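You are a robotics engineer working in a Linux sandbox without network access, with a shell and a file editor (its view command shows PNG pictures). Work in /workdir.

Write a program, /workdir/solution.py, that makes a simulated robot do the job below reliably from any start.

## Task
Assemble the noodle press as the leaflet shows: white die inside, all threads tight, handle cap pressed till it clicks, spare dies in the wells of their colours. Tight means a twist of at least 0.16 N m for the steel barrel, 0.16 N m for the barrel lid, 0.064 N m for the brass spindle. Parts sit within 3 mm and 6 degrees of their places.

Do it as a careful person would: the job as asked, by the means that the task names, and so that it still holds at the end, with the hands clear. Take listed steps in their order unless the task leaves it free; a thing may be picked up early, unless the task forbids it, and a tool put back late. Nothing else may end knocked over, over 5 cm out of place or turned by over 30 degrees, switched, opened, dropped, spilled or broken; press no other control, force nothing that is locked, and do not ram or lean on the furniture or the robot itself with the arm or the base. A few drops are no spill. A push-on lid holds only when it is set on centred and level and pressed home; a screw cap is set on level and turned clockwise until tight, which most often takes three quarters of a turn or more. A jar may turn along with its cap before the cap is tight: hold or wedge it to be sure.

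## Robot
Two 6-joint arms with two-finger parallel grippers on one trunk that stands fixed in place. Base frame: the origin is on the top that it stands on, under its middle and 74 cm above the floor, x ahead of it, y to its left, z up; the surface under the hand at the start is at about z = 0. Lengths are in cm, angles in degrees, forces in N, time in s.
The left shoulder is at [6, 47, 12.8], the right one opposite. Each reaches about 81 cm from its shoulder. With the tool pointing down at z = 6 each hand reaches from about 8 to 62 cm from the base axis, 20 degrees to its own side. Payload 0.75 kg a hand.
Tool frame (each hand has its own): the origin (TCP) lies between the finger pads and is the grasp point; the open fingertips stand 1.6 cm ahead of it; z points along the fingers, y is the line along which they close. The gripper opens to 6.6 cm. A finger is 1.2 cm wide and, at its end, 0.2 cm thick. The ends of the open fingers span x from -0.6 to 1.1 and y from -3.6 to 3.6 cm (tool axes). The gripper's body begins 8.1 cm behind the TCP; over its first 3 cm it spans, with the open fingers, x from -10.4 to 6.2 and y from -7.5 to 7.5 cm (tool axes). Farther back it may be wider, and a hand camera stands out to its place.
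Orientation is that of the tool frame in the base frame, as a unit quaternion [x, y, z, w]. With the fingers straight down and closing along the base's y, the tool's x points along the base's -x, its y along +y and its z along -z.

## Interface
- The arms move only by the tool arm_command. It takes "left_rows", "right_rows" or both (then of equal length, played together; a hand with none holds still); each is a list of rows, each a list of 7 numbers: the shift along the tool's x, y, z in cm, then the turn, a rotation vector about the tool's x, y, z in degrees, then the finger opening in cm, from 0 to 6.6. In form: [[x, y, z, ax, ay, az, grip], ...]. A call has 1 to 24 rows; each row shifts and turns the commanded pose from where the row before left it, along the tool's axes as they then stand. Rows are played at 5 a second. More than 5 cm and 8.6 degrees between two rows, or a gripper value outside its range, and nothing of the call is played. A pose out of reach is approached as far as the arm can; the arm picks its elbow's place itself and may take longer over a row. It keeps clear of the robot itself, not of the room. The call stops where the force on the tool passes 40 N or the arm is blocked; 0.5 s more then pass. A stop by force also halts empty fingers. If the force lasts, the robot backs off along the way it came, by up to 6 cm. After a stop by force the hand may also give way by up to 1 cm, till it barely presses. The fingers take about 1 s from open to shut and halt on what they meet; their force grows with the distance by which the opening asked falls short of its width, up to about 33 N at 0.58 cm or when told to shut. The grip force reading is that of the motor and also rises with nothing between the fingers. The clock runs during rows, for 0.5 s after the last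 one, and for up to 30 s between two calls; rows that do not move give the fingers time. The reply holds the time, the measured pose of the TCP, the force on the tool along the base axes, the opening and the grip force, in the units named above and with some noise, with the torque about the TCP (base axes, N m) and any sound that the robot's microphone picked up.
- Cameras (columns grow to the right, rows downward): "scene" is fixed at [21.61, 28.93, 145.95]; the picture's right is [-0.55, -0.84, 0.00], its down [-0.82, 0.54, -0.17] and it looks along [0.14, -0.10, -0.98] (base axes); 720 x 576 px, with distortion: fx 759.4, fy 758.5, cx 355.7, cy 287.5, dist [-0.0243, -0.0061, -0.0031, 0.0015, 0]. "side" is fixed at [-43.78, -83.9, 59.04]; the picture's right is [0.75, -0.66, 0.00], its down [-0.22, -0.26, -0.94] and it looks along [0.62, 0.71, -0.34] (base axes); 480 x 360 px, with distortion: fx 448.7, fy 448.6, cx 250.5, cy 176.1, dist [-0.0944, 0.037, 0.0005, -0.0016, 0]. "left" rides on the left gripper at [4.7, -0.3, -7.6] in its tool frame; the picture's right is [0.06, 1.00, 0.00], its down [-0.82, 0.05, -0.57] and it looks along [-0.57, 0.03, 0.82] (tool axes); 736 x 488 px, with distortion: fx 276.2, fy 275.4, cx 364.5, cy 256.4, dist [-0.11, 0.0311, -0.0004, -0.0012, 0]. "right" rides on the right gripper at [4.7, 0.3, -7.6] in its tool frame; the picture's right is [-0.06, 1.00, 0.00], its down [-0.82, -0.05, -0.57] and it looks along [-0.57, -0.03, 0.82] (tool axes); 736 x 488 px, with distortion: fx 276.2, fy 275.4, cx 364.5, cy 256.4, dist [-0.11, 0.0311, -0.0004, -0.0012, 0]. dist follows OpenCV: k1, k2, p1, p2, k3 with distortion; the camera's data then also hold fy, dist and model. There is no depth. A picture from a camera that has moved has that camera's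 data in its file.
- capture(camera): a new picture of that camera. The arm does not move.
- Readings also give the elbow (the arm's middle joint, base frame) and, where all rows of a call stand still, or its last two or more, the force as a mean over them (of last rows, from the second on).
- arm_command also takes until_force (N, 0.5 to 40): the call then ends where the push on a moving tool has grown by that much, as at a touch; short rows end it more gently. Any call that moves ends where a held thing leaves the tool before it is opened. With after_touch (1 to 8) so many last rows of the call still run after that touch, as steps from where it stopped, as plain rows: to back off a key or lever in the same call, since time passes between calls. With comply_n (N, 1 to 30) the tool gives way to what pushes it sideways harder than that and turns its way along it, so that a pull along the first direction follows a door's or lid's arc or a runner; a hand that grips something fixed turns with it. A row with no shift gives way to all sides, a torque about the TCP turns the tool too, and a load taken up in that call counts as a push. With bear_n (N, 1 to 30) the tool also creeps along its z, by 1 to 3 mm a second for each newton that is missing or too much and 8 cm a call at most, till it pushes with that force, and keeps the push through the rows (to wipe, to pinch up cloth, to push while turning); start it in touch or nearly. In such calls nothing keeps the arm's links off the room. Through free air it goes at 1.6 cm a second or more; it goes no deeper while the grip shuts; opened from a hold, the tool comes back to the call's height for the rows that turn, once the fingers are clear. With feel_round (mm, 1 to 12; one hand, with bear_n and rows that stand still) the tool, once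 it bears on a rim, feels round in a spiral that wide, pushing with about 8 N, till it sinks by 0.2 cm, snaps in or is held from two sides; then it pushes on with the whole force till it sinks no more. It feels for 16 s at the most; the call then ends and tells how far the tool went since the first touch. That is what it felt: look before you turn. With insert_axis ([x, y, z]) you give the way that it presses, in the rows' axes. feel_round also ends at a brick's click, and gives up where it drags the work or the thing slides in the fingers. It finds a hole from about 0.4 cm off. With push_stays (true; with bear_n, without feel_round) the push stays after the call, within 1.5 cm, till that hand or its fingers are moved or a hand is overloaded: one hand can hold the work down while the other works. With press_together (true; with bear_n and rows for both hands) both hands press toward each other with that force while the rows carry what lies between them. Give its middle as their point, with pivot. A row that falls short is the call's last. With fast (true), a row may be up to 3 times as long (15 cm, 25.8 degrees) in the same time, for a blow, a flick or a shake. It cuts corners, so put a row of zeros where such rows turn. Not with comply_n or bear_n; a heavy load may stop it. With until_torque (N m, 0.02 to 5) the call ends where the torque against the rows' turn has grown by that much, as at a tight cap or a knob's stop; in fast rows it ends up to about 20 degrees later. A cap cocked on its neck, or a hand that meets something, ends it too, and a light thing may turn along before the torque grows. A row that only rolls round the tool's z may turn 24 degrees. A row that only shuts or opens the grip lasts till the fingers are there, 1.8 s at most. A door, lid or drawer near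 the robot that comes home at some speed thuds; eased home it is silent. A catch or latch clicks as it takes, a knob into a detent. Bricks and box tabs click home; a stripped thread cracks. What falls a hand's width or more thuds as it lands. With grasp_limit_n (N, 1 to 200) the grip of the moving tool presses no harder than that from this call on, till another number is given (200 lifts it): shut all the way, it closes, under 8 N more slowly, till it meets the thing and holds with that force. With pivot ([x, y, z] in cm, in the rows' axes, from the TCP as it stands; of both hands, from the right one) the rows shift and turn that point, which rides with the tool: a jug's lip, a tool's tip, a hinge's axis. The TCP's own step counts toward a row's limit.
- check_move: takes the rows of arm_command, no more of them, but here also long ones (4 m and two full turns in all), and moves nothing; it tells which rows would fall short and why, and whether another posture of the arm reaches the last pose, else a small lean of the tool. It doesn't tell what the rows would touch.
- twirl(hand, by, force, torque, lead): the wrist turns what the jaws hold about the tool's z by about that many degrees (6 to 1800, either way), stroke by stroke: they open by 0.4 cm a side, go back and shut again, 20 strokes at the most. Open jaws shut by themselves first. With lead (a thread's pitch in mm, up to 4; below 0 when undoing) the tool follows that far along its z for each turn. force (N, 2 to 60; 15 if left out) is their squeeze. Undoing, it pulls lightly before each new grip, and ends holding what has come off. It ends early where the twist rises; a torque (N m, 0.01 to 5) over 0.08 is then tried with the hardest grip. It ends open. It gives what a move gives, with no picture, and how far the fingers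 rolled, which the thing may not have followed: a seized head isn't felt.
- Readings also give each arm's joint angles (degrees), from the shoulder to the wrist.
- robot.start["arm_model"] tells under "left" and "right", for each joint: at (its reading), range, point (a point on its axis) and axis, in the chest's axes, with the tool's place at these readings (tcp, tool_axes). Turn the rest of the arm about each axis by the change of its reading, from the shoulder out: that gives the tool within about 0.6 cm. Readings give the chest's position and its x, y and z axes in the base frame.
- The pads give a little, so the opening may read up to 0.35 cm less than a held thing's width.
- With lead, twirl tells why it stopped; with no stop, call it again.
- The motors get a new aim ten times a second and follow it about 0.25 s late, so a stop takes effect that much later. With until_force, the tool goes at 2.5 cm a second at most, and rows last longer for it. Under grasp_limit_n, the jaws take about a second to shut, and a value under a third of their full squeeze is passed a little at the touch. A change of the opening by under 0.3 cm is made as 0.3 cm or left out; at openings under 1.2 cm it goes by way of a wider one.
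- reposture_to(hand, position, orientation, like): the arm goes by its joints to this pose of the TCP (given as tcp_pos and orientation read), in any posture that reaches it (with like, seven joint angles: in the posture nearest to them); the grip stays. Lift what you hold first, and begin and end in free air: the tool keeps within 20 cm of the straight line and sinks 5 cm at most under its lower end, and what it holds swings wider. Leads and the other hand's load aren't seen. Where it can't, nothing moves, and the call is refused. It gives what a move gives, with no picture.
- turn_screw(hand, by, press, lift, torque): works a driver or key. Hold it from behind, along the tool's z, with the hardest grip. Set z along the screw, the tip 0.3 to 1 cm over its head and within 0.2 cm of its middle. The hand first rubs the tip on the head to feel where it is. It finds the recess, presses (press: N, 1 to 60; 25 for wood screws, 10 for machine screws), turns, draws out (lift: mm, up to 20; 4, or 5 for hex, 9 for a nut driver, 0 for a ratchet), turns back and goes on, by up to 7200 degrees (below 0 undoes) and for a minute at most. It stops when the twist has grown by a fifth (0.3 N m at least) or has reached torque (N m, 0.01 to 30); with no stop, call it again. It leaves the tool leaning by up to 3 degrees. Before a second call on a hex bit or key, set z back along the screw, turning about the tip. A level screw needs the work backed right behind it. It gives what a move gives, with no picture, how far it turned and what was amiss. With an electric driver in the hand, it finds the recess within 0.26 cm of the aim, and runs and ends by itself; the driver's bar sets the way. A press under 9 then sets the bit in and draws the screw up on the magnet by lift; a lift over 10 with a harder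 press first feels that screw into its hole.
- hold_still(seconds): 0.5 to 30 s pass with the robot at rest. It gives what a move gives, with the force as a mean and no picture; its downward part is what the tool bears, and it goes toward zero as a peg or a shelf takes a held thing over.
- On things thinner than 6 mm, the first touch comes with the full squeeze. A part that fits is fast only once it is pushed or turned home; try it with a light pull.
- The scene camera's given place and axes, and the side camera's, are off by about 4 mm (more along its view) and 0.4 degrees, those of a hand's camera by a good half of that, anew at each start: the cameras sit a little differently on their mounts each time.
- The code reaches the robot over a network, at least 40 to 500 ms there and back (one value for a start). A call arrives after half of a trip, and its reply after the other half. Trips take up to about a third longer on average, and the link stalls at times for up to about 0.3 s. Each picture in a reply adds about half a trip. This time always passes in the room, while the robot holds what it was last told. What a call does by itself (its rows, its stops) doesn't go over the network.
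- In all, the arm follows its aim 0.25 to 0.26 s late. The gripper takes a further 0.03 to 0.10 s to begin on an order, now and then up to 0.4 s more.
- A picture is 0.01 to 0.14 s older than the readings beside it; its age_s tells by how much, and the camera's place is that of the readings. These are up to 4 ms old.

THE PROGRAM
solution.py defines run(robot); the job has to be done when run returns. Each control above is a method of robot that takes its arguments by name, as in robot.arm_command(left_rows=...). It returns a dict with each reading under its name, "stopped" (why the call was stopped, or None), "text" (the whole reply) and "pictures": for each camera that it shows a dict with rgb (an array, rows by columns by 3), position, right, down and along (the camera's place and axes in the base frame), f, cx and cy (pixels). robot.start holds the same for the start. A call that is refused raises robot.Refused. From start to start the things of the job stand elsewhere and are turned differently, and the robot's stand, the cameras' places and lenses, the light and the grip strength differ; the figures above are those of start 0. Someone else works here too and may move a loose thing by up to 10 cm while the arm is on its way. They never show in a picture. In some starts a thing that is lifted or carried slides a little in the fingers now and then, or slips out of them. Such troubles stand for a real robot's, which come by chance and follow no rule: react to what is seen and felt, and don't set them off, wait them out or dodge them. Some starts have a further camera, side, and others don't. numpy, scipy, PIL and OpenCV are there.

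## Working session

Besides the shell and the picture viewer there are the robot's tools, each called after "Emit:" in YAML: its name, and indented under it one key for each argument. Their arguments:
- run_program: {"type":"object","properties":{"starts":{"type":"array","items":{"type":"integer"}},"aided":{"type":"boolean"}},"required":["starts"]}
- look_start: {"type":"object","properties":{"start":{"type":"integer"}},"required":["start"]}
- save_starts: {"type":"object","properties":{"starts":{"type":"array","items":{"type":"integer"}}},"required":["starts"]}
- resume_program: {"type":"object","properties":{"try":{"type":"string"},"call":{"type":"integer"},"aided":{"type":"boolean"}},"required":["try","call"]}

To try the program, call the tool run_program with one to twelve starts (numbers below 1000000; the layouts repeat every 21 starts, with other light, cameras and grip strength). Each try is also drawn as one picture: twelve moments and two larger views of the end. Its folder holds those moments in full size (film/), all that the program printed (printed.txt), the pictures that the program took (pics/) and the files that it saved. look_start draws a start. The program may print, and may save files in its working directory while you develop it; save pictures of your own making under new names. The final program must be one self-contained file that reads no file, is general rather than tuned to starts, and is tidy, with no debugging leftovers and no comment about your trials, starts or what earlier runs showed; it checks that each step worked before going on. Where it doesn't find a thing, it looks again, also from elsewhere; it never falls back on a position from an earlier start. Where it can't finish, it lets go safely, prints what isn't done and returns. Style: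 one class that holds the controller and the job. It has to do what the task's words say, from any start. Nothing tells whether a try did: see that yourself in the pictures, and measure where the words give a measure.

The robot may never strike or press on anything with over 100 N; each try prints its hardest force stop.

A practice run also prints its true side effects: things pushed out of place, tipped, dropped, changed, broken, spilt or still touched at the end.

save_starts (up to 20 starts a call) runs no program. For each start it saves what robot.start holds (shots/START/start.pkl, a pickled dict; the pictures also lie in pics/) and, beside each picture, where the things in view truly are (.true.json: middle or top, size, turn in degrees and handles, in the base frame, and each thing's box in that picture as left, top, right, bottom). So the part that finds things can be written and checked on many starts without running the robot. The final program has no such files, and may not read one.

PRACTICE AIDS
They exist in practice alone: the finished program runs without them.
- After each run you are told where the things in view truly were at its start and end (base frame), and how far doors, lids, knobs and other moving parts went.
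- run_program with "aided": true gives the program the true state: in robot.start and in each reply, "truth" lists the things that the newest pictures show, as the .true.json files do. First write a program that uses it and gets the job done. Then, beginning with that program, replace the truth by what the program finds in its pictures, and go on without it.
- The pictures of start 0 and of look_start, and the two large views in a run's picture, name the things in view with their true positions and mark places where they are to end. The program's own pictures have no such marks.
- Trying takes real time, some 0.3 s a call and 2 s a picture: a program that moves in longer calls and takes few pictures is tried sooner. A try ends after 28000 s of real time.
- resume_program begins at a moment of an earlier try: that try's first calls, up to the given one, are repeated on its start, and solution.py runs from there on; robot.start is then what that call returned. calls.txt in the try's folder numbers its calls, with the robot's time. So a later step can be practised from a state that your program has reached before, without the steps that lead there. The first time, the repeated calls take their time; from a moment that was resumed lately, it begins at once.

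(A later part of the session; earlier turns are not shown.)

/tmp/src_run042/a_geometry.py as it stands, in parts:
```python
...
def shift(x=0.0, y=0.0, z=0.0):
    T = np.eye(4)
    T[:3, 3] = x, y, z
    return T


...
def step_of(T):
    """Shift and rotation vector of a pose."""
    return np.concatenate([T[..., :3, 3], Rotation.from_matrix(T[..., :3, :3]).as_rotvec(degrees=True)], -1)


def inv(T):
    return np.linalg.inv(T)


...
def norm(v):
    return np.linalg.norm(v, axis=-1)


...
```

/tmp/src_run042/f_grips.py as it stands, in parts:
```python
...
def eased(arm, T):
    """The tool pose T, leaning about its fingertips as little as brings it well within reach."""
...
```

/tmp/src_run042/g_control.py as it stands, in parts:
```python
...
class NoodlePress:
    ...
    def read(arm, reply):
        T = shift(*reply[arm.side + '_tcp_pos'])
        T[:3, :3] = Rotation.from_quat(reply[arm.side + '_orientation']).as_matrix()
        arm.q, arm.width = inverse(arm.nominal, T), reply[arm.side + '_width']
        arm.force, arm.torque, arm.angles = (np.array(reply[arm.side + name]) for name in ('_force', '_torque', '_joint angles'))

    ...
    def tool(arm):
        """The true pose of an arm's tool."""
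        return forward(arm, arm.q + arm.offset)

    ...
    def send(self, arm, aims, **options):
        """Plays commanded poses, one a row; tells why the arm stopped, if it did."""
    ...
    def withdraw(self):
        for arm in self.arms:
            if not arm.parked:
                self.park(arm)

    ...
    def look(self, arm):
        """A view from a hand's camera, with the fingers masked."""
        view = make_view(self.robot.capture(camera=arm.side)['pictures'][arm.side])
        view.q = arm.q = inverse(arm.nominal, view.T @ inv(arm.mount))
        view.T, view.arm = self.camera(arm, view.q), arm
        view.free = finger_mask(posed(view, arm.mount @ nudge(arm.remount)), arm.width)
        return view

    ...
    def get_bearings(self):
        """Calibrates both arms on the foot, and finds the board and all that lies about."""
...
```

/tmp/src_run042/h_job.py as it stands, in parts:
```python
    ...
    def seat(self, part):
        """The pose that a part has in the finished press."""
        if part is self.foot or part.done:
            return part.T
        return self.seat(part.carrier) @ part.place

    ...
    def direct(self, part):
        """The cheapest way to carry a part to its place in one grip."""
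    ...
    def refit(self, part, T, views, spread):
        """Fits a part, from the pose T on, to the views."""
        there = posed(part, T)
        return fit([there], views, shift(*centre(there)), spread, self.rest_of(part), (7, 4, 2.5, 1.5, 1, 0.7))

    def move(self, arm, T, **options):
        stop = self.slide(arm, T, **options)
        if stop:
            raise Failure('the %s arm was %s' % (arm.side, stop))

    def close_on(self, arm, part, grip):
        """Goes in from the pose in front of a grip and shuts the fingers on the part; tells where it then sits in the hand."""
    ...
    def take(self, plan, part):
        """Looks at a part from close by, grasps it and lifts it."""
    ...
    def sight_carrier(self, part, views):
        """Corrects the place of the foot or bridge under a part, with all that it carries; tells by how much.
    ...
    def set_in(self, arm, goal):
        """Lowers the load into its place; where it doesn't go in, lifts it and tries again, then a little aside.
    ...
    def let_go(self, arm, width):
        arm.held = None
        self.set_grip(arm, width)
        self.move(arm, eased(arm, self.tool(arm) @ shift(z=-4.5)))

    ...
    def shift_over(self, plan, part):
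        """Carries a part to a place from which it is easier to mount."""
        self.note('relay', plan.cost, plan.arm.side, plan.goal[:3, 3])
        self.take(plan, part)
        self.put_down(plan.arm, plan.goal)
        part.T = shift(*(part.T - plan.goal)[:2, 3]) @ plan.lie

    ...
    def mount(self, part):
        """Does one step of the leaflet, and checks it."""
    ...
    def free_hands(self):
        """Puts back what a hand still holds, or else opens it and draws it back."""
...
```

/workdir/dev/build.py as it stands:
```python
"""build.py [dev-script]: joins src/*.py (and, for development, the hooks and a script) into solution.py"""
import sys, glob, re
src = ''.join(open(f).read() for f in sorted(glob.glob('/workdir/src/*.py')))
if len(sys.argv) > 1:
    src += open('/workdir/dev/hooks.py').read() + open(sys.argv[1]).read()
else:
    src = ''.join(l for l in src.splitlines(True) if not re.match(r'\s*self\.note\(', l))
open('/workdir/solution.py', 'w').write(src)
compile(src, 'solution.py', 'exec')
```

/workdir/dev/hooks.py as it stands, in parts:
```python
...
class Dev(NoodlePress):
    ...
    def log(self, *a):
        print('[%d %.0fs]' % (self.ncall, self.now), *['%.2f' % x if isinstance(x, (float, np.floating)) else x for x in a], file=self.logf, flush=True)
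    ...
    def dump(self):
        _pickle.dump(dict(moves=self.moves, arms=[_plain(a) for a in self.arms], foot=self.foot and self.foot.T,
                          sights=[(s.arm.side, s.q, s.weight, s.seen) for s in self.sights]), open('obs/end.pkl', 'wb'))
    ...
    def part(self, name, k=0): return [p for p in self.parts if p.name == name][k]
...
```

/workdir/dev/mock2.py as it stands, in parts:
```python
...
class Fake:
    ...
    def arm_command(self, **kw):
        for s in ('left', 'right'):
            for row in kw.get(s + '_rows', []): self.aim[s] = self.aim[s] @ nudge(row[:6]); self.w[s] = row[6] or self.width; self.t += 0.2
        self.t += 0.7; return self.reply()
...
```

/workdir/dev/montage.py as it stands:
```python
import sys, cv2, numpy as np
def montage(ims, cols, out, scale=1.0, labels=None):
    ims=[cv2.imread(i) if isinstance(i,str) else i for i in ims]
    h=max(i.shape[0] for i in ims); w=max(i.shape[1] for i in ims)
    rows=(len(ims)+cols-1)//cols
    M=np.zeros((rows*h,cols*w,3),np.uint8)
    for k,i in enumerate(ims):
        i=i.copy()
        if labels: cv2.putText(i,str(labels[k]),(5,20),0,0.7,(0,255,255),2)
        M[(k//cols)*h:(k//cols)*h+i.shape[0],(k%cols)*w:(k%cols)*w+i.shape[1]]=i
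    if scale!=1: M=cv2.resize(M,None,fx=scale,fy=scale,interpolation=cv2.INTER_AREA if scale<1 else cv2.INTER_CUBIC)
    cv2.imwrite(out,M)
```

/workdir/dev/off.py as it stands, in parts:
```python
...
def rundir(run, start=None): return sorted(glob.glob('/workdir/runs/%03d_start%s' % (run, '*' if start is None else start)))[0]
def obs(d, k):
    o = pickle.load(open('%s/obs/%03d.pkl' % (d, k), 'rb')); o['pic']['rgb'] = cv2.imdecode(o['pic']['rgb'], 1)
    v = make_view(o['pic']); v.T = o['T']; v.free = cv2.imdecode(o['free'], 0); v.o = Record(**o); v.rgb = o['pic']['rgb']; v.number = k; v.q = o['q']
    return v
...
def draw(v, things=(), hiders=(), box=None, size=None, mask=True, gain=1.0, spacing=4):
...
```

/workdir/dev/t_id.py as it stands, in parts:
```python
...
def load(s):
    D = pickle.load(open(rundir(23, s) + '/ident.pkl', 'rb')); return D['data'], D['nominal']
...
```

```bash
cd /workdir; cd dev; grep -n "MOUNT\|TROUBLE\|RECOVER" ../runs/044_start21028/log.txt | head -12 | cut -c1-150; awk '/MOUNT pillar/{f=1} f{print; n++} n>75{exit}' ../runs/044_start21028/log.txt | grep -v "view \|CHECKPOINT" | cut -c1-170
```

```text
40:[82 200s] MOUNT bowl
60:[105 275s] MOUNT pillar
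113:[164 389s] TROUBLE the pillar does not sit in its place
115:[164 389s] RECOVER
228:[388 1005s] MOUNT pillar
232:[391 1041s] TROUBLE the pillar is not where it was
234:[391 1041s] RECOVER
250:[408 1079s] MOUNT pillar
255:[414 1103s] TROUBLE the fingers did not close on the pillar
257:[414 1103s] RECOVER
273:[433 1144s] MOUNT pillar
275:[433 1144s] TROUBLE there is no way to grasp the pillar
[105 275s] MOUNT pillar
[105 275s] direct pillar 0.35
[107 281s] take pillar left lean 14.67 0.73 98 [ 0.03  0.02 -0.04 -0.08  0.25  0.  ]
[111 289s] grip pillar -0.09 [-0.01 -0.07  0.15  0.2  -0.1   0.08]
[115 301s] load 0.69 99 [ 0.05  0.06 -0.01 -0.14  0.67  0.49] 7 1.71
[115 301s] carrier foot 0.76 347 [-0.08  0.04 -0.   -0.27 -0.29  0.4 ]
[118 306s] over [0.01 0.03 1.6  0.07 0.02 0.04] lean 15.78
[119 308s] sink 1.30 [ 0.12  0.07  1.59  0.16 -0.18  0.15] [-3.3  3.6 -1. ]
[120 310s] sink 1.00 [-0.02  0.09  1.03  0.06  0.02  0.11] [-2.6  2.9 -1.9]
[121 312s] sink 0.70 [ 0.    0.12  0.59  0.21 -0.03  0.11] [-1.3  2.4 -2. ]
[122 314s] sink 0.40 [ 0.09  0.13  0.9   0.26 -0.13  0.13] [ 0.8 -0.4 -1. ]
[123 316s] sink 0.40 [ 0.13  0.06  0.95  0.26 -0.39  0.22] [-3.   5.3 -3. ]
[123 316s] in 0.95
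[126 319s] load 0.70 98 [-0.02  0.01  0.03 -0.07  0.49  0.11] 7 1.68
[126 319s] carrier foot 0.78 350 [ 0.03  0.01 -0.02 -0.32 -0.32 -0.04]
[133 332s] over [ 0.06  0.02  1.74  0.02 -0.22  0.15] lean 16.27
[134 333s] sink 1.44 [ 0.13 -0.01  1.82  0.12 -0.16  0.17] [-2.6  4.4 -2.1]
[135 335s] sink 1.44 [ 0.04 -0.05  1.26 -0.11 -0.03  0.22] [ 0.6 -0.5 -0.9]
[136 336s] sink 1.14 [0.01 0.06 0.88 0.11 0.09 0.13] [ 1.2 -1.  -1.7]
[137 338s] sink 0.84 [-0.01  0.07  0.62  0.15  0.1  -0.13] [ 3.6 -3.4 -0.2]
[138 339s] sink 0.54 [ 0.08  0.02  0.62  0.1  -0.17  0.21] [-1.4  2.9 -2. ]
[139 341s] sink 0.24 [ 0.02  0.06  0.15  0.01 -0.12 -0.24] [ 4.3 -4.4  0.8]
[140 342s] sink -0.06 [ 0.09  0.06  0.3   0.02 -0.21  0.09] [-3.2  3.7 -2.2]
[141 344s] sink -0.06 [ 0.11  0.06  0.45  0.03 -0.23  0.04] [-1.   1.9 -1.1]
[141 344s] in 0.45
[144 347s] load 0.72 98 [-0.   -0.    0.    0.04  0.78 -0.03] 7 1.68
[144 347s] carrier foot 0.76 349 [ 0.03 -0.    0.01 -0.29 -0.3   0.04]
[146 351s] over [-0.01 -0.04  1.49 -0.1  -0.    0.02] lean 17.05
[147 352s] sink 1.19 [ 0.07  0.23  1.51  0.23 -0.09 -0.08] [-3.7  4.4 -1.8]
[148 355s] sink 0.89 [ 0.08 -0.02  0.73 -0.02 -0.1  -0.15] [ 2.5 -4.1 -0.2]
[149 356s] sink 0.59 [ 0.02 -0.04  0.52  0.04 -0.06  0.1 ] [-2.3  1.8 -2. ]
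[150 358s] sink 0.29 [ 0.09 -0.01  0.65 -0.01 -0.21  0.1 ] [-0.3  0.2 -0.3]
[151 360s] sink 0.29 [-0.01 -0.02  0.29 -0.    0.05 -0.01] [-3.4  2.7 -1.7]
[152 361s] sink -0.01 [-0.01 -0.02  0.32 -0.    0.05 -0.01] [ 0.9 -0.1 -1.5]
[153 364s] sink -0.20 [ 0.08 -0.02  0.11  0.02 -0.21 -0.08] [-2.6  2.5 -1.2]
[153 364s] in 0.11
[154 364s] load 0.66 97 [ 0.   -0.   -0.03  0.28  0.1  -0.22] 7 1.68
[154 364s] seated [ 0.09  0.03  0.16 -0.39 -0.13  0.15]
[155 366s] arm_command None | heard: thud {'heard': 'thud'}
[157 368s] carrier foot 0.75 351 [-0.02  0.   -0.01 -0.31 -0.27 -0.06]
[157 368s] sits pillar 0.20 98 0 [0.18 0.22 0.07 2.31 0.81 0.  ]
[164 389s] carrier foot 0.75 1321 [-0.01 -0.    0.06 -0.27 -0.56 -0.05]
[164 389s] sits pillar 0.20 268 0 [-0.22  0.09 -0.13  3.92  0.79  0.  ]
[164 389s] askew pillar 0.38 [-0.14  0.44  0.15  8.66 -6.28 -0.12]
[164 389s] TROUBLE the pillar does not sit in its place
[164 389s] RECOVER
[166 395s] carrier foot 0.81 313 [ 0.07 -0.06  0.02  0.   -0.14 -0.35]
[166 395s] sits bowl 0.75 145 0 [-0.12  0.04  0.12 -0.52 -0.3   0.  ]
[167 395s] carrier foot 0.78 458 [-0.01  0.01  0.05 -0.06 -0.28  0.06]
[167 395s] sits pillar 0.44 80 0 [-0.09  0.19 -0.02  4.27 -4.04 -0.02]
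[174 411s] carrier foot 0.74 1239 [-0.02  0.02 -0.02 -0.12 -0.27 -0.12]
[174 411s] sits pillar 0.19 279 0 [-0.3   0.19 -0.07  3.06  0.75  0.  ]
[174 411s] askew pillar 0.29 [-0.26 -0.25 -0.48 -0.35 -9.06 -0.1 ]
[191 457s] find pillar 7 0.42 False
```

```bash
cd /workdir/dev; awk '/\[191 457s\] find/{f=1} f{print; n++} n>140{exit}' ../runs/044_start21028/log.txt | grep -v "view \|CHECKPOINT\|carrier\|sits bowl" | cut -c1-150 | head -40; cat > /tmp/x.py <<'E'
from off import *
d = rundir(44, 21028); V = []
for f in sorted(glob.glob(d + '/obs/[0-9][0-9][0-9].pkl')):
    o = pickle.load(open(f, 'rb'))
    if 144 <= o['call'] <= 164: V.append(obs(d, int(f[-7:-4])))
print([(v.number, v.o.call) for v in V])
ims = [cv2.resize(draw(v, mask=False), (552, 366)) for v in V[:6]]
while len(ims) < 6: ims.append(0 * ims[0])
cv2.imwrite('/tmp/a.png', np.vstack([np.hstack(ims[:3]), np.hstack(ims[3:6])]))
E
PYTHONPATH=.:$PYTHONPATH python3 /tmp/x.py
```

```text
[191 457s] find pillar 7 0.42 False
[191 457s] find pillar 7 0.48 False
[222 546s] find pillar 12 0.42 False
[222 546s] find pillar 12 0.48 False
[288 710s] find pillar 28 0.42 False
[288 710s] find pillar 28 0.48 False
[324 831s] find pillar 15 0.42 False
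[324 831s] find pillar 15 0.48 False
[388 1005s] find pillar 27 0.42 False
[388 1005s] find pillar 27 0.54 (array([52.34, 23.22,  3.43]), np.float64(36.37661061049442))
[388 1005s] MOUNT pillar
[388 1005s] direct pillar 0.65
[391 1041s] take pillar left lean 27.59 0.38 94 [-0.16 -0.32  0.   -0.73 -1.6   5.17]
[391 1041s] TROUBLE the pillar is not where it was
[391 1041s] RECOVER
[408 1079s] find pillar 4 0.42 False
[408 1079s] find pillar 4 0.51 (array([52.71, 17.3 ,  3.59]), np.float64(34.6917579896403))
[408 1079s] MOUNT pillar
[408 1079s] direct pillar 0.68
[410 1094s] take pillar left lean 26.05 0.46 95 [-0.08  0.54 -0.02 -0.89 -0.95  1.18]
[413 1101s] grip pillar -1.80 [ 0.07  0.12  0.04 -0.25  0.17  0.09]
[414 1103s] TROUBLE the fingers did not close on the pillar
[414 1103s] RECOVER
[433 1144s] find pillar 4 0.42 False
[433 1144s] find pillar 4 0.49 (array([53.73, 19.69,  1.55]), np.float64(73.40551348680319))
[433 1144s] MOUNT pillar
[433 1144s] direct pillar inf
[433 1144s] TROUBLE there is no way to grasp the pillar
[(42, 144), (43, 154), (44, 157), (45, 159), (46, 162), (47, 164)]
```

View /tmp/a.png

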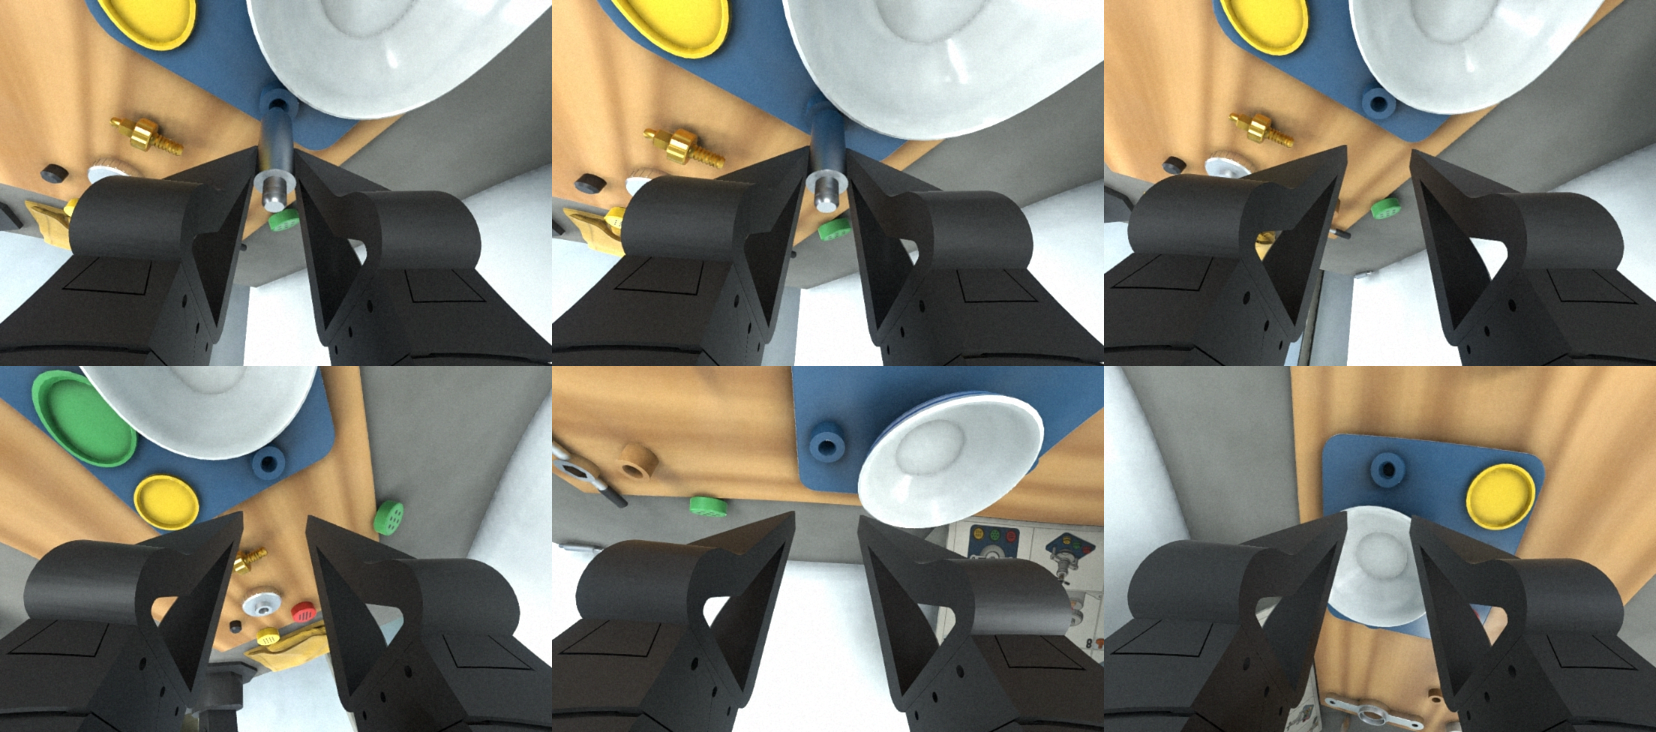

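```bash
cd /workdir/dev; cat > /tmp/x.py <<'E'
import glob, re, numpy as np
np.set_printoptions(precision=2, suppress=True, linewidth=200)
rows = []
for f in sorted(glob.glob('/workdir/runs/0[234][0-9]_*/log.txt')):
    run = int(f.split('/')[-2][:3])
    if run not in (25, 26, 29, 30, 32, 35, 44): continue
    text = open(f).read()
    for m in re.finditer(r'MOUNT pillar\n(.*?)(?=CHECKPOINT|\Z)', text, re.S):
        b = m.group(1)
        seated = re.findall(r'seated \[(.*?)\]', b)
        if not seated: continue
        sinks = re.findall(r'sink (\S+) \[(.*?)\] \[(.*?)\]', b)
        ins = re.findall(r'\] in (\S+)', b)
        bad = 'does not sit' in b
        w = re.findall(r'load .* (\S+)\n', b)[-1]
        rows.append((bad, f.split('/')[-2], np.array(seated[-1].split(), float), float(sinks[-1][0]), np.array(sinks[-1][1].split(), float), np.array(sinks[-1][2].split(), float), len(ins), 'thud' in b, w, re.findall(r'lean (\S+)', b)[-1], re.findall(r'sits pillar (.*)', b)[:1]))
print(len(rows))
for r in rows:
    if r[0] or r[7]: print(r)
good = [r for r in rows if not r[0]]
S = np.array([r[2] for r in good]); print('seated mean', S.mean(0), 'sd', S.std(0)); print('z pct', np.percentile(S[:, 2], [0, 10, 25, 50, 75, 90, 100]))
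print('lateral pct', np.percentile(np.hypot(S[:, 0], S[:, 1]), [10, 50, 90, 100]))
print('tries', np.bincount([r[6] for r in good]))
for run in ('030', '032', '035', '044'):
    R = [r for r in good if r[1].startswith(run)]; print(run, len(R), np.round(sorted(r[2][2] for r in R), 2))
E
python3 /tmp/x.py | cut -c1-330; grep -l "thud" ../runs/0[34]*/log.txt | sed 's/.*runs.//;s/.log.txt//' | tr '\n' ' '; grep -n "pillar" ../src/b_parts.py ../src/f_grips.py | cut -c1-220
```

```text
154
(True, '032_start12145', array([ 0.06,  0.05,  0.18, -0.21,  0.01,  0.23]), -0.41, array([-0.01,  0.03,  0.18,  0.09, -0.04,  0.04]), array([0. , 0.1, 1.8]), 1, True, '1.68', '15.00', ['0.16 85 0 [ 0.01  0.25 -0.12 -1.36 -1.11 -0.  ]'])
(True, '032_start2050', array([-0.  ,  0.07,  0.01, -0.39,  1.03, -0.04]), -0.5, array([ 0.01,  0.06, -0.03,  0.48, -0.21, -0.17]), array([ 1.9, -1.4,  6.7]), 1, False, '1.70', '14.78', ['0.12 95 0 [ 0.03 -0.02 -0.01 -2.12 -0.56 -0.  ]'])
(True, '032_start8104', array([-0.05,  0.01,  0.07,  0.08,  3.3 ,  0.07]), -0.37, array([ 0.21, -0.03, -0.02,  0.07, -0.52,  0.02]), array([ 2.9, -4.2,  4.4]), 1, False, '1.69', '15.43', ['0.19 97 0 [ 0.24  0.18  0.05  0.74 -1.14 -0.  ]'])
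(True, '032_start8104', array([ 0.05,  0.08, -0.  ,  0.06,  1.35,  0.1 ]), -0.51, array([ 0.17, -0.01, -0.02, -0.03, -0.38,  0.03]), array([ 1.5, -1.4,  5.2]), 1, False, '1.69', '15.11', ['0.39 86 0 [ 0.02 -0.67 -0.35  7.57  0.34 -0.  ]'])
(True, '035_start21009', array([ 0.05,  0.04,  0.03, -0.35,  1.99,  0.38]), -0.58, array([ 0.13,  0.01,  0.01,  0.05, -0.42,  0.09]), array([ 1.6, -2.3,  6.6]), 1, False, '1.68', '16.15', ['0.23 94 0 [-0.08  0.16  0.04  0.8  -8.11 -0.07]'])
(True, '044_start21028', array([ 0.09,  0.03,  0.16, -0.39, -0.13,  0.15]), -0.2, array([ 0.08, -0.02,  0.11,  0.02, -0.21, -0.08]), array([-2.6,  2.5, -1.2]), 3, True, '1.68', '17.05', ['0.20 98 0 [0.18 0.22 0.07 2.31 0.81 0.  ]'])
seated mean [ 0.01 -0.02  0.03  0.04 -0.07  0.04] sd [0.06 0.06 0.04 0.32 0.73 0.15]
z pct [-0.16 -0.01  0.    0.02  0.05  0.07  0.18]
lateral pct [0.03 0.07 0.11 0.28]
tries [  0 144   1   3]
030 24 [-0.06 -0.06 -0.04  0.    0.    0.01  0.01  0.01  0.01  0.01  0.02  0.02  0.03  0.04  0.04  0.05  0.05  0.05  0.05  0.05  0.06  0.08  0.08  0.17]
032 22 [-0.05 -0.03 -0.03 -0.03 -0.01 -0.01 -0.01 -0.01  0.   -0.    0.01  0.02  0.02  0.03  0.03  0.04  0.04  0.04  0.06  0.07  0.07  0.15]
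035 24 [-0.01 -0.01 -0.01 -0.01 -0.01  0.    0.    0.    0.    0.01  0.01  0.01  0.02  0.02  0.03  0.03  0.04  0.04  0.05  0.05  0.06  0.08  0.11  0.12]
044 22 [-0.01  0.    0.01  0.01  0.01  0.02  0.02  0.02  0.03  0.03  0.03  0.03  0.04  0.04  0.04  0.05  0.05  0.06  0.06  0.07  0.13  0.18]
032_start12145 035_start21000 044_start21028 ../src/b_parts.py:6:SPAN = 7.6              # from the press's axis to each pillar
../src/b_parts.py:18:         ('pillar', 'steel', 'foot', shift(0, -SPAN, 1.47), 0, 1.2),
../src/b_parts.py:19:         ('pillar', 'steel', 'foot', shift(0, SPAN, 1.47), 0, 1.2),
../src/b_parts.py:42:    'pillar': [lathe([(0, 0), (0.38, 0), (0.51, 0.25), (0.51, 1.19), (0.9, 1.19), (0.9, 5.71), (0.51, 5.71),
../src/b_parts.py:64:PLAINEST_FIRST = ('bowl', 'bridge', 'barrel', 'lid', 'die', 'piston', 'handle', 'cap', 'holder', 'spindle', 'pillar')
../src/b_parts.py:65:ROUND = ('bowl', 'pillar', 'die', 'barrel', 'piston', 'lid', 'spindle', 'cap', 'holder')
../src/f_grips.py:17:    'pillar': [*grips(shift(z=4.9), 1.8, 1.1, leans(30)), *grips(shift(z=4.7), 1.8, 0.4, leans(90), 0.2)],
../src/f_grips.py:43:    if kind in ('pillar', 'handle'):
../src/f_grips.py:70:    if kind == 'pillar':
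```

```bash
cd /workdir; cat > solution.py <<'E'
def run(robot):
    s = robot.start
    print(s['left_tcp_pos'], s['left_width'], s['left_force'])
    for k in range(3):
        r = robot.arm_command(left_rows=[[0, 0, 0, 0, 0, 0, 2.9]] * 2)
        print(r['time'], r['left_tcp_pos'], r['left_width'], r['left_force'], r.get('heard'))
        robot.capture(camera='left')
E
sed -n 150,157p runs/044_start21028/calls.txt
```

```text
150 358.1 s arm_command
151 359.7 s arm_command
152 361.3 s arm_command
153 363.6 s arm_command
154 363.9 s capture
155 365.5 s arm_command
156 368.1 s arm_command
157 368.6 s capture
```

Emit:
resume_program:
  try: "044_start21028"
  call: 154

```text
start 21028: the program ran to its end; ended at 369 s after 6 calls; force stops 0; side effects: none; picture: runs/045_start21028/film.png
truly, at the start (base frame, cm): noodle bowl middle [43.0, 25.6, 3.3], turned -177.0 degrees; steel pillar middle [45.5, 43.4, 3.5], turned 84.0 degrees; steel pillar middle [29.7, 22.4, 4.7], turned -57.0 degrees; press bridge middle [40.5, 35.8, 2.1], turned 0.0 degrees; white noodle die middle [25.6, 35.2, 2.0], turned -74.0 degrees; red noodle die middle [36.7, -29.4, 2.0], turned -111.0 degrees; green noodle die middle [52.7, -17.8, 1.5], turned -109.0 degrees; yellow noodle die middle [28.3, -32.5, 2.0], turned -104.0 degrees; orange piston middle [16.2, 34.6, 2.6], turned -114.0 degrees; cross handle middle [46.9, -28.4, 1.8], turned -6.0 degrees; steel barrel middle [17.7, 18.0, 4.1], turned 98.0 degrees; barrel lid middle [32.5, -21.8, 2.4], turned 93.0 degrees; brass spindle middle [34.8, -14.3, 2.5], turned 88.0 degrees; handle cap middle [25.8, -25.2, 2.0], turned -87.0 degrees; press foot middle [39.1, 3.8, 2.6], turned -90.0 degrees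; pastry board middle [34.5, 3.8, 1.7], turned -90.0 degrees
truly, at the end (base frame, cm): noodle bowl middle [42.1, 3.5, 4.7], turned 45.0 degrees; steel pillar middle [45.5, 43.4, 3.5], turned 84.0 degrees; steel pillar middle [42.0, -4.0, 6.2], turned 148.0 degrees; press bridge middle [40.5, 35.8, 2.1], turned 0.0 degrees; white noodle die middle [25.6, 35.2, 2.0], turned -74.0 degrees; red noodle die middle [36.7, -29.4, 2.0], turned -111.0 degrees; green noodle die middle [52.7, -17.8, 1.5], turned -109.0 degrees; yellow noodle die middle [28.3, -32.5, 2.0], turned -104.0 degrees; orange piston middle [16.2, 34.6, 2.6], turned -115.0 degrees; cross handle middle [46.9, -28.4, 1.8], turned -6.0 degrees; steel barrel middle [17.7, 18.0, 4.1], turned 98.0 degrees; barrel lid middle [32.5, -21.8, 2.4], turned 93.0 degrees; brass spindle middle [34.8, -12.6, 2.5], turned 90.0 degrees; handle cap middle [25.8, -25.2, 2.0], turned -87.0 degrees; press foot middle [39.1, 3.6, 2.6], turned -91.0 degrees; pastry board middle [34.5, 3.8, 1.7], turned -90.0 degrees
[42.35, -3.53, 8.2] 1.68 [-2.1, 2.3, -0.5]
365.4 [42.61, -3.4, 8.25] 2.88 [1.0, -2.3, 1.2] None
367.1 [42.59, -3.41, 8.24] 2.88 [0.6, -1.4, 0.1] None
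368.8 [42.58, -3.41, 8.23] 2.88 [1.7, -1.4, 0.0] None
```

```bash
cd /workdir; cat > dev/x18.py <<'E'
class Exp(Dev):
    deepest = -0.2
    def sink(self, arm, goal, deepest=-0.7):
        return super().sink(arm, goal, self.deepest if arm.held.kind == 'pillar' and self.testing else deepest)
    def seen(self, arm, part):
        v = [self.look(arm)]; before = self.foot.T
        self.sight_carrier(part, v); f = self.refit(part, self.seat(part), v, (0.3, 0.3, 0.3, 5, 5, 3))
        return f.score, norm((self.seat(part) - before @ part.place)[:2, 3])
    def series(self, part, modes):
        self.at_hand = part; self.testing = False
        plan = self.direct(part)
        if plan.cost > 1.6:
            relay = self.relay(part)
            if relay.cost < plan.cost: self.shift_over(relay, part); plan = self.direct(part)
        self.take(plan, part); arm, grip = plan.arm, plan.grip; self.testing = True
        turn = inv(self.seat(part)) @ plan.goal
        for mode in modes:
            self.deepest = {'A': -0.7, 'B': -0.2, 'C': -0.7, 'D': 0.2}[mode]
            self.set_in(arm, self.seat(part) @ turn)
            e = step_of(inv(self.seat(part) @ turn) @ part.T); force = arm.force[2]; self.heard = ''
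            if mode == 'C':
                self.send(arm, [arm.aim] * 3, grasp_limit_n=2)
            arm.held = None; arm.grip = grip.opening
            self.send(arm, [arm.aim] * 2, **({'grasp_limit_n': 200} if mode == 'C' else {}))
            s1, m1 = self.seen(arm, part)
            self.move(arm, eased(arm, self.tool(arm) @ shift(z=-4.5)))
            s2, m2 = self.seen(arm, part)
            self.log('TRIAL', mode, e, force, 'open', s1, m1, 'back', s2, m2, self.heard or '-')
            if s2 < 0.35:
                self.log('GONE', mode); part.T = None; return
            part.T = self.seat(part) @ turn
            arm.source = part.T; arm.hold, arm.held = self.close_on(arm, part, grip), part
            self.move(arm, eased(arm, shift(z=3) @ self.tool(arm)))
        self.deepest = -0.5; self.set_in(arm, self.seat(part) @ turn); self.let_go(arm, grip.opening); part.T, part.done = self.seat(part), True
def run(robot):
    d = Exp(robot); d.tag = ''; d.testing = False
    try:
        d.get_bearings(); d.mount(d.parts[0])
        for k in (1, 2):
            try: d.series(d.parts[k], 'ABC' * 7 + 'D' * 8)
            except Failure as t:
                d.log('SERIES ENDED', t); d.testing = False; d.parts[k].set_on = False; d.free_hands(); d.parts[k].T = None
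        d.withdraw()
    except Exception: d.log(_tb.format_exc()); print('CRASH')
    finally:
        d.dump(); print('real %.0f robot %.0f calls %d' % (_time.time() - d.t0, d.now, d.ncall))
E
python3 dev/build.py dev/x18.py
```

```text
(no output)
```

Emit:
run_program:
  starts: [21028,21009,12145,8104,2050,21013]

```text
start 21028: the program ran to its end; ended at 2257 s after 1330 calls; force stops 0; side effects: none; picture: runs/046_start21028/film.png
truly, at the start (base frame, cm): noodle bowl middle [43.0, 25.6, 3.3], turned -177.0 degrees; steel pillar middle [45.5, 43.4, 3.5], turned 84.0 degrees; steel pillar middle [29.7, 22.4, 4.7], turned -57.0 degrees; press bridge middle [40.5, 35.8, 2.1], turned 0.0 degrees; white noodle die middle [25.6, 35.2, 2.0], turned -74.0 degrees; red noodle die middle [36.7, -29.4, 2.0], turned -111.0 degrees; green noodle die middle [52.7, -17.8, 1.5], turned -109.0 degrees; yellow noodle die middle [28.3, -32.5, 2.0], turned -104.0 degrees; orange piston middle [16.2, 34.6, 2.6], turned -114.0 degrees; cross handle middle [46.9, -28.4, 1.8], turned -6.0 degrees; steel barrel middle [17.7, 18.0, 4.1], turned 98.0 degrees; barrel lid middle [32.5, -21.8, 2.4], turned 93.0 degrees; brass spindle middle [34.8, -14.3, 2.5], turned 88.0 degrees; handle cap middle [25.8, -25.2, 2.0], turned -87.0 degrees; press foot middle [39.1, 3.8, 2.6], turned -90.0 degrees; pastry board middle [34.5, 3.8, 1.7], turned -90.0 degrees
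truly, at the end (base frame, cm): noodle bowl middle [41.9, 3.8, 4.7], turned 18.0 degrees; steel pillar middle [42.0, 11.5, 6.2], turned 49.0 degrees; steel pillar middle [43.5, -8.2, 2.8], turned 19.0 degrees; press bridge middle [40.5, 35.8, 2.1], turned 0.0 degrees; white noodle die middle [25.6, 35.2, 2.0], turned -74.0 degrees; red noodle die middle [36.7, -29.4, 2.0], turned -111.0 degrees; green noodle die middle [53.2, -17.8, 1.4], turned -109.0 degrees; yellow noodle die middle [28.3, -32.5, 2.0], turned -104.0 degrees; orange piston middle [15.7, 34.6, 2.5], turned -120.0 degrees; cross handle middle [46.9, -28.4, 1.8], turned -6.0 degrees; steel barrel middle [17.7, 18.0, 4.1], turned 98.0 degrees; barrel lid middle [32.5, -21.8, 2.4], turned 93.0 degrees; brass spindle middle [34.4, -12.6, 2.5], turned 90.0 degrees; handle cap middle [25.8, -25.2, 2.0], turned -87.0 degrees; yellow t-shirt middle [31.6, -46.1, 1.2], its own corners (two of the hem, then the upper outer ends) [[19.1, -39.1, 0.2], [20.4, -38.7, 1.2], [29.2, -47.2, 1.6], [29.7, -48.8, 0.5]], the middle of its top edge [21.9, -53.3, 0.9], 25% lying open; noodle press leaflet middle [61.9, 33.8, 13.3], turned -90.0 degrees
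real 3761 robot 2257 calls 1330

start 21009: the program ran to its end; ended at 1356 s after 893 calls; force stops 0; side effects: none; picture: runs/046_start21009/film.png
truly, at the start (base frame, cm): noodle bowl middle [40.6, 27.3, 3.3], turned 174.0 degrees; steel pillar middle [31.5, 24.8, 4.7], turned -90.0 degrees; steel pillar middle [48.5, 40.6, 4.7], turned -15.0 degrees; press bridge middle [36.7, 44.1, 2.1], turned 52.0 degrees; white noodle die middle [16.8, 36.2, 1.7], turned 122.0 degrees; red noodle die middle [23.0, 10.3, 2.0], turned -58.0 degrees; green noodle die middle [30.6, -15.8, 2.0], turned 24.0 degrees; yellow noodle die middle [49.8, -7.0, 2.0], turned -173.0 degrees; orange piston middle [25.9, 31.3, 3.1], turned -89.0 degrees; cross handle middle [26.3, -23.0, 1.8], turned -167.0 degrees; steel barrel middle [19.5, 23.0, 4.1], turned 172.0 degrees; barrel lid middle [22.5, 2.7, 2.4], turned 83.0 degrees; brass spindle middle [34.5, -5.2, 2.5], turned -7.0 degrees; handle cap middle [36.6, -24.0, 2.0], turned -180.0 degrees; press foot middle [39.1, 8.8, 2.6], turned -90.0 degrees; pastry board middle [34.5, 8.8, 1.7], turned -90.0 degrees
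truly, at the end (base frame, cm): noodle bowl middle [41.9, 8.9, 4.7], turned -82.0 degrees; steel pillar middle [41.9, 16.4, 6.2], turned 114.0 degrees; steel pillar middle [37.1, -5.6, 2.1], turned -117.0 degrees; press bridge middle [36.7, 44.1, 2.1], turned 52.0 degrees; white noodle die middle [16.5, 36.2, 1.6], turned 121.0 degrees; red noodle die middle [23.0, 10.3, 2.0], turned -58.0 degrees; green noodle die middle [30.6, -15.8, 2.0], turned 24.0 degrees; yellow noodle die middle [49.8, -7.0, 2.0], turned -173.0 degrees; orange piston middle [25.9, 31.3, 3.1], turned -89.0 degrees; cross handle middle [26.3, -23.0, 1.8], turned -167.0 degrees; steel barrel middle [19.5, 23.0, 4.1], turned 172.0 degrees; barrel lid middle [22.5, 2.7, 2.4], turned 83.0 degrees; brass spindle middle [34.0, -6.1, 2.5], turned -114.0 degrees; handle cap middle [36.6, -24.0, 2.0], turned -180.0 degrees; yellow t-shirt middle [31.6, -41.1, 1.2], its own corners (two of the hem, then the upper outer ends) [[19.1, -34.1, 0.2], [20.4, -33.7, 1.2], [29.2, -42.2, 1.6], [29.7, -43.8, 0.5]], the middle of its top edge [21.9, -48.3, 0.9], 25% lying open; noodle press leaflet middle [61.9, 38.8, 13.3], turned -90.0 degrees
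real 2126 robot 1356 calls 893

start 12145: the program ran to its end; ended at 1725 s after 913 calls; force stops 0; side effects: none; picture: runs/046_start12145/film.png
truly, at the start (base frame, cm): noodle bowl middle [43.0, 25.6, 3.3], turned -177.0 degrees; steel pillar middle [45.5, 43.4, 3.5], turned 84.0 degrees; steel pillar middle [29.7, 22.4, 4.7], turned -57.0 degrees; press bridge middle [40.5, 35.8, 2.1], turned 0.0 degrees; white noodle die middle [25.6, 35.2, 2.0], turned -74.0 degrees; red noodle die middle [36.7, -29.4, 2.0], turned -111.0 degrees; green noodle die middle [52.7, -17.8, 1.5], turned -109.0 degrees; yellow noodle die middle [28.3, -32.5, 2.0], turned -104.0 degrees; orange piston middle [16.2, 34.6, 2.6], turned -114.0 degrees; cross handle middle [46.9, -28.4, 1.8], turned -6.0 degrees; steel barrel middle [17.7, 18.0, 4.1], turned 98.0 degrees; barrel lid middle [32.5, -21.8, 2.4], turned 93.0 degrees; brass spindle middle [34.8, -14.3, 2.5], turned 88.0 degrees; handle cap middle [25.8, -25.2, 2.0], turned -87.0 degrees; press foot middle [39.1, 3.8, 2.6], turned -90.0 degrees; pastry board middle [34.5, 3.8, 1.7], turned -90.0 degrees
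truly, at the end (base frame, cm): noodle bowl middle [42.0, 3.8, 4.7], turned 83.0 degrees; steel pillar middle [-3.8, -36.1, 0.9], turned -93.0 degrees; steel pillar middle [42.1, -3.9, 6.2], turned 174.0 degrees; press bridge middle [40.5, 35.8, 2.1], turned 0.0 degrees; white noodle die middle [25.6, 35.2, 2.0], turned -74.0 degrees; red noodle die middle [36.7, -29.4, 2.0], turned -111.0 degrees; green noodle die middle [53.1, -17.8, 1.5], turned -108.0 degrees; yellow noodle die middle [28.3, -32.5, 2.0], turned -104.0 degrees; orange piston middle [15.9, 34.6, 2.5], turned -118.0 degrees; cross handle middle [46.9, -28.4, 1.8], turned -6.0 degrees; steel barrel middle [17.7, 18.0, 4.1], turned 98.0 degrees; barrel lid middle [32.5, -21.8, 2.4], turned 93.0 degrees; brass spindle middle [34.5, -12.7, 2.5], turned 90.0 degrees; handle cap middle [25.8, -25.2, 2.0], turned -87.0 degrees; yellow t-shirt middle [31.6, -46.1, 1.2], its own corners (two of the hem, then the upper outer ends) [[19.1, -39.1, 0.2], [20.4, -38.7, 1.2], [29.2, -47.2, 1.6], [29.7, -48.8, 0.5]], the middle of its top edge [21.9, -53.3, 0.9], 25% lying open; noodle press leaflet middle [61.9, 33.8, 13.3], turned -90.0 degrees
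real 2857 robot 1725 calls 913

start 8104: the program ran to its end; ended at 1922 s after 1108 calls; force stops 0; side effects: none; picture: runs/046_start8104/film.png
truly, at the start (base frame, cm): noodle bowl middle [44.3, 28.6, 3.3], turned 81.0 degrees; steel pillar middle [30.6, 27.1, 4.7], turned 43.0 degrees; steel pillar middle [33.5, 50.1, 0.9], turned -175.0 degrees; press bridge middle [40.5, 40.8, 2.1], turned 0.0 degrees; white noodle die middle [22.5, 45.3, 2.0], turned 173.0 degrees; red noodle die middle [52.3, -23.8, 1.7], turned 46.0 degrees; green noodle die middle [48.8, -8.9, 2.0], turned 172.0 degrees; yellow noodle die middle [38.1, -6.4, 2.0], turned -92.0 degrees; orange piston middle [20.3, 32.2, 3.1], turned 54.0 degrees; cross handle middle [33.0, -26.4, 1.8], turned -75.0 degrees; steel barrel middle [13.5, 23.6, 2.9], turned 10.0 degrees; barrel lid middle [43.7, -27.1, 2.4], turned -13.0 degrees; brass spindle middle [50.4, 3.3, 2.5], turned 100.0 degrees; handle cap middle [26.0, 1.8, 2.0], turned -118.0 degrees; press foot middle [39.1, 8.8, 2.6], turned -90.0 degrees; pastry board middle [34.5, 8.8, 1.7], turned -90.0 degrees
truly, at the end (base frame, cm): noodle bowl middle [42.3, 8.6, 4.7], turned -42.0 degrees; steel pillar middle [44.6, 1.1, 4.3], turned -66.0 degrees; steel pillar middle [42.4, 16.1, 6.2], turned -63.0 degrees; press bridge middle [40.5, 40.8, 2.1], turned 0.0 degrees; white noodle die middle [22.5, 45.3, 2.0], turned 173.0 degrees; red noodle die middle [52.6, -23.9, 1.6], turned 45.0 degrees; green noodle die middle [48.8, -8.9, 2.0], turned 172.0 degrees; yellow noodle die middle [38.1, -6.4, 2.0], turned -92.0 degrees; orange piston middle [20.3, 32.2, 3.1], turned 54.0 degrees; cross handle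 middle [33.0, -26.4, 1.8], turned -75.0 degrees; steel barrel middle [13.5, 23.6, 2.9], turned 10.0 degrees; barrel lid middle [43.7, -27.1, 2.4], turned -13.0 degrees; brass spindle middle [49.8, 3.6, 2.5], turned 152.0 degrees; handle cap middle [26.0, 1.8, 2.0], turned -118.0 degrees; yellow t-shirt middle [31.6, -41.1, 1.2], its own corners (two of the hem, then the upper outer ends) [[19.1, -34.1, 0.2], [20.4, -33.7, 1.2], [29.2, -42.2, 1.6], [29.7, -43.8, 0.5]], the middle of its top edge [21.9, -48.3, 0.9], 25% lying open; noodle press leaflet middle [62.0, 39.4, 13.3], turned -90.0 degrees
real 2705 robot 1921 calls 1108

start 2050: the program ran to its end; ended at 1943 s after 1065 calls; force stops 0; side effects: none; picture: runs/046_start2050/film.png
truly, at the start (base frame, cm): noodle bowl middle [43.5, 28.3, 3.3], turned -90.0 degrees; steel pillar middle [31.5, 24.8, 4.7], turned -90.0 degrees; steel pillar middle [43.7, 48.5, 3.5], turned -135.0 degrees; press bridge middle [36.6, 40.3, 2.1], turned -9.0 degrees; white noodle die middle [21.0, 45.7, 2.0], turned -157.0 degrees; red noodle die middle [45.6, -22.6, 2.0], turned 158.0 degrees; green noodle die middle [22.4, 8.4, 2.0], turned -106.0 degrees; yellow noodle die middle [28.9, -23.5, 2.0], turned -15.0 degrees; orange piston middle [15.1, 30.1, 2.4], turned 72.0 degrees; cross handle middle [32.8, -15.5, 1.8], turned -33.0 degrees; steel barrel middle [16.0, 21.5, 3.7], turned 144.0 degrees; barrel lid middle [48.9, -7.6, 2.4], turned -16.0 degrees; brass spindle middle [34.0, -5.2, 2.5], turned -38.0 degrees; handle cap middle [25.9, 2.9, 2.0], turned -159.0 degrees; pastry board middle [34.5, 8.8, 1.7], turned -90.0 degrees; press foot middle [39.1, 8.8, 2.6], turned -90.0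 degrees
truly, at the end (base frame, cm): noodle bowl middle [42.2, 8.6, 4.7], turned 70.0 degrees; steel pillar middle [-4.6, -36.7, 0.9], turned -86.0 degrees; steel pillar middle [34.1, 19.7, 3.1], turned 79.0 degrees; press bridge middle [36.6, 40.3, 2.1], turned -9.0 degrees; white noodle die middle [21.0, 45.7, 2.0], turned -157.0 degrees; red noodle die middle [45.6, -22.6, 2.0], turned 158.0 degrees; green noodle die middle [22.1, 6.2, 2.0], turned -87.0 degrees; yellow noodle die middle [28.9, -23.5, 2.0], turned -15.0 degrees; orange piston middle [15.0, 30.3, 1.9], turned 76.0 degrees; cross handle middle [32.8, -15.5, 1.8], turned -33.0 degrees; steel barrel middle [15.9, 21.5, 3.7], turned 145.0 degrees; barrel lid middle [48.9, -7.6, 2.4], turned -16.0 degrees; brass spindle middle [33.9, -5.4, 2.5], turned -38.0 degrees; handle cap middle [25.9, 2.9, 2.0], turned -159.0 degrees; yellow t-shirt middle [31.6, -41.2, 1.2], its own corners (two of the hem, then the upper outer ends) [[19.1, -34.1, 0.2], [20.4, -33.8, 1.2], [29.2, -42.2, 1.6], [29.7, -43.8, 0.5]], the middle of its top edge [21.8, -48.3, 0.9], 25% lying open; noodle press leaflet middle [61.9, 38.8, 13.3], turned -90.0 degrees
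real 3006 robot 1942 calls 1065

start 21013: the program ran to its end; ended at 1916 s after 1217 calls; force stops 0; side effects: none; picture: runs/046_start21013/film.png
truly, at the start (base frame, cm): noodle bowl middle [43.5, 28.3, 3.3], turned -90.0 degrees; steel pillar middle [31.5, 24.8, 4.7], turned -90.0 degrees; steel pillar middle [43.7, 48.5, 3.5], turned -135.0 degrees; press bridge middle [36.6, 40.3, 2.1], turned -9.0 degrees; white noodle die middle [21.0, 45.7, 2.0], turned -157.0 degrees; red noodle die middle [45.6, -22.6, 2.0], turned 158.0 degrees; green noodle die middle [22.4, 8.4, 2.0], turned -106.0 degrees; yellow noodle die middle [28.9, -23.5, 2.0], turned -15.0 degrees; orange piston middle [15.1, 30.1, 2.4], turned 72.0 degrees; cross handle middle [32.8, -15.5, 1.8], turned -33.0 degrees; steel barrel middle [16.0, 21.5, 3.7], turned 144.0 degrees; barrel lid middle [48.9, -7.6, 2.4], turned -15.0 degrees; brass spindle middle [34.0, -5.2, 2.5], turned -38.0 degrees; handle cap middle [25.9, 2.9, 2.0], turned -159.0 degrees; press foot middle [39.1, 8.8, 2.6], turned -90.0 degrees; pastry board middle [34.5, 8.8, 1.7], turned -90.0 degrees
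truly, at the end (base frame, cm): noodle bowl middle [42.4, 8.8, 4.7], turned 144.0 degrees; steel pillar middle [40.3, -18.3, 2.1], turned 76.0 degrees; steel pillar middle [43.8, 21.4, 2.5], turned 34.0 degrees; press bridge middle [36.7, 40.2, 2.1], turned -9.0 degrees; white noodle die middle [21.1, 45.6, 2.0], turned -157.0 degrees; red noodle die middle [45.7, -22.7, 2.0], turned 158.0 degrees; green noodle die middle [22.5, 8.3, 2.0], turned -106.0 degrees; yellow noodle die middle [29.0, -23.6, 2.0], turned -15.0 degrees; orange piston middle [15.0, 30.2, 1.9], turned 73.0 degrees; cross handle middle [32.7, -15.9, 1.8], turned -42.0 degrees; steel barrel middle [15.9, 21.5, 3.7], turned 145.0 degrees; barrel lid middle [49.0, -7.7, 2.4], turned -15.0 degrees; brass spindle middle [34.0, -5.5, 2.5], turned -38.0 degrees; handle cap middle [26.0, 2.8, 2.0], turned -159.0 degrees; yellow t-shirt middle [31.6, -41.1, 1.2], its own corners (two of the hem, then the upper outer ends) [[19.1, -34.1, 0.2], [20.4, -33.7, 1.2], [29.2, -42.2, 1.6], [29.7, -43.8, 0.5]], the middle of its top edge [21.9, -48.3, 0.9], 25% lying open; noodle press leaflet middle [61.9, 38.8, 13.3], turned -90.0 degrees
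real 3197 robot 1916 calls 1217
```

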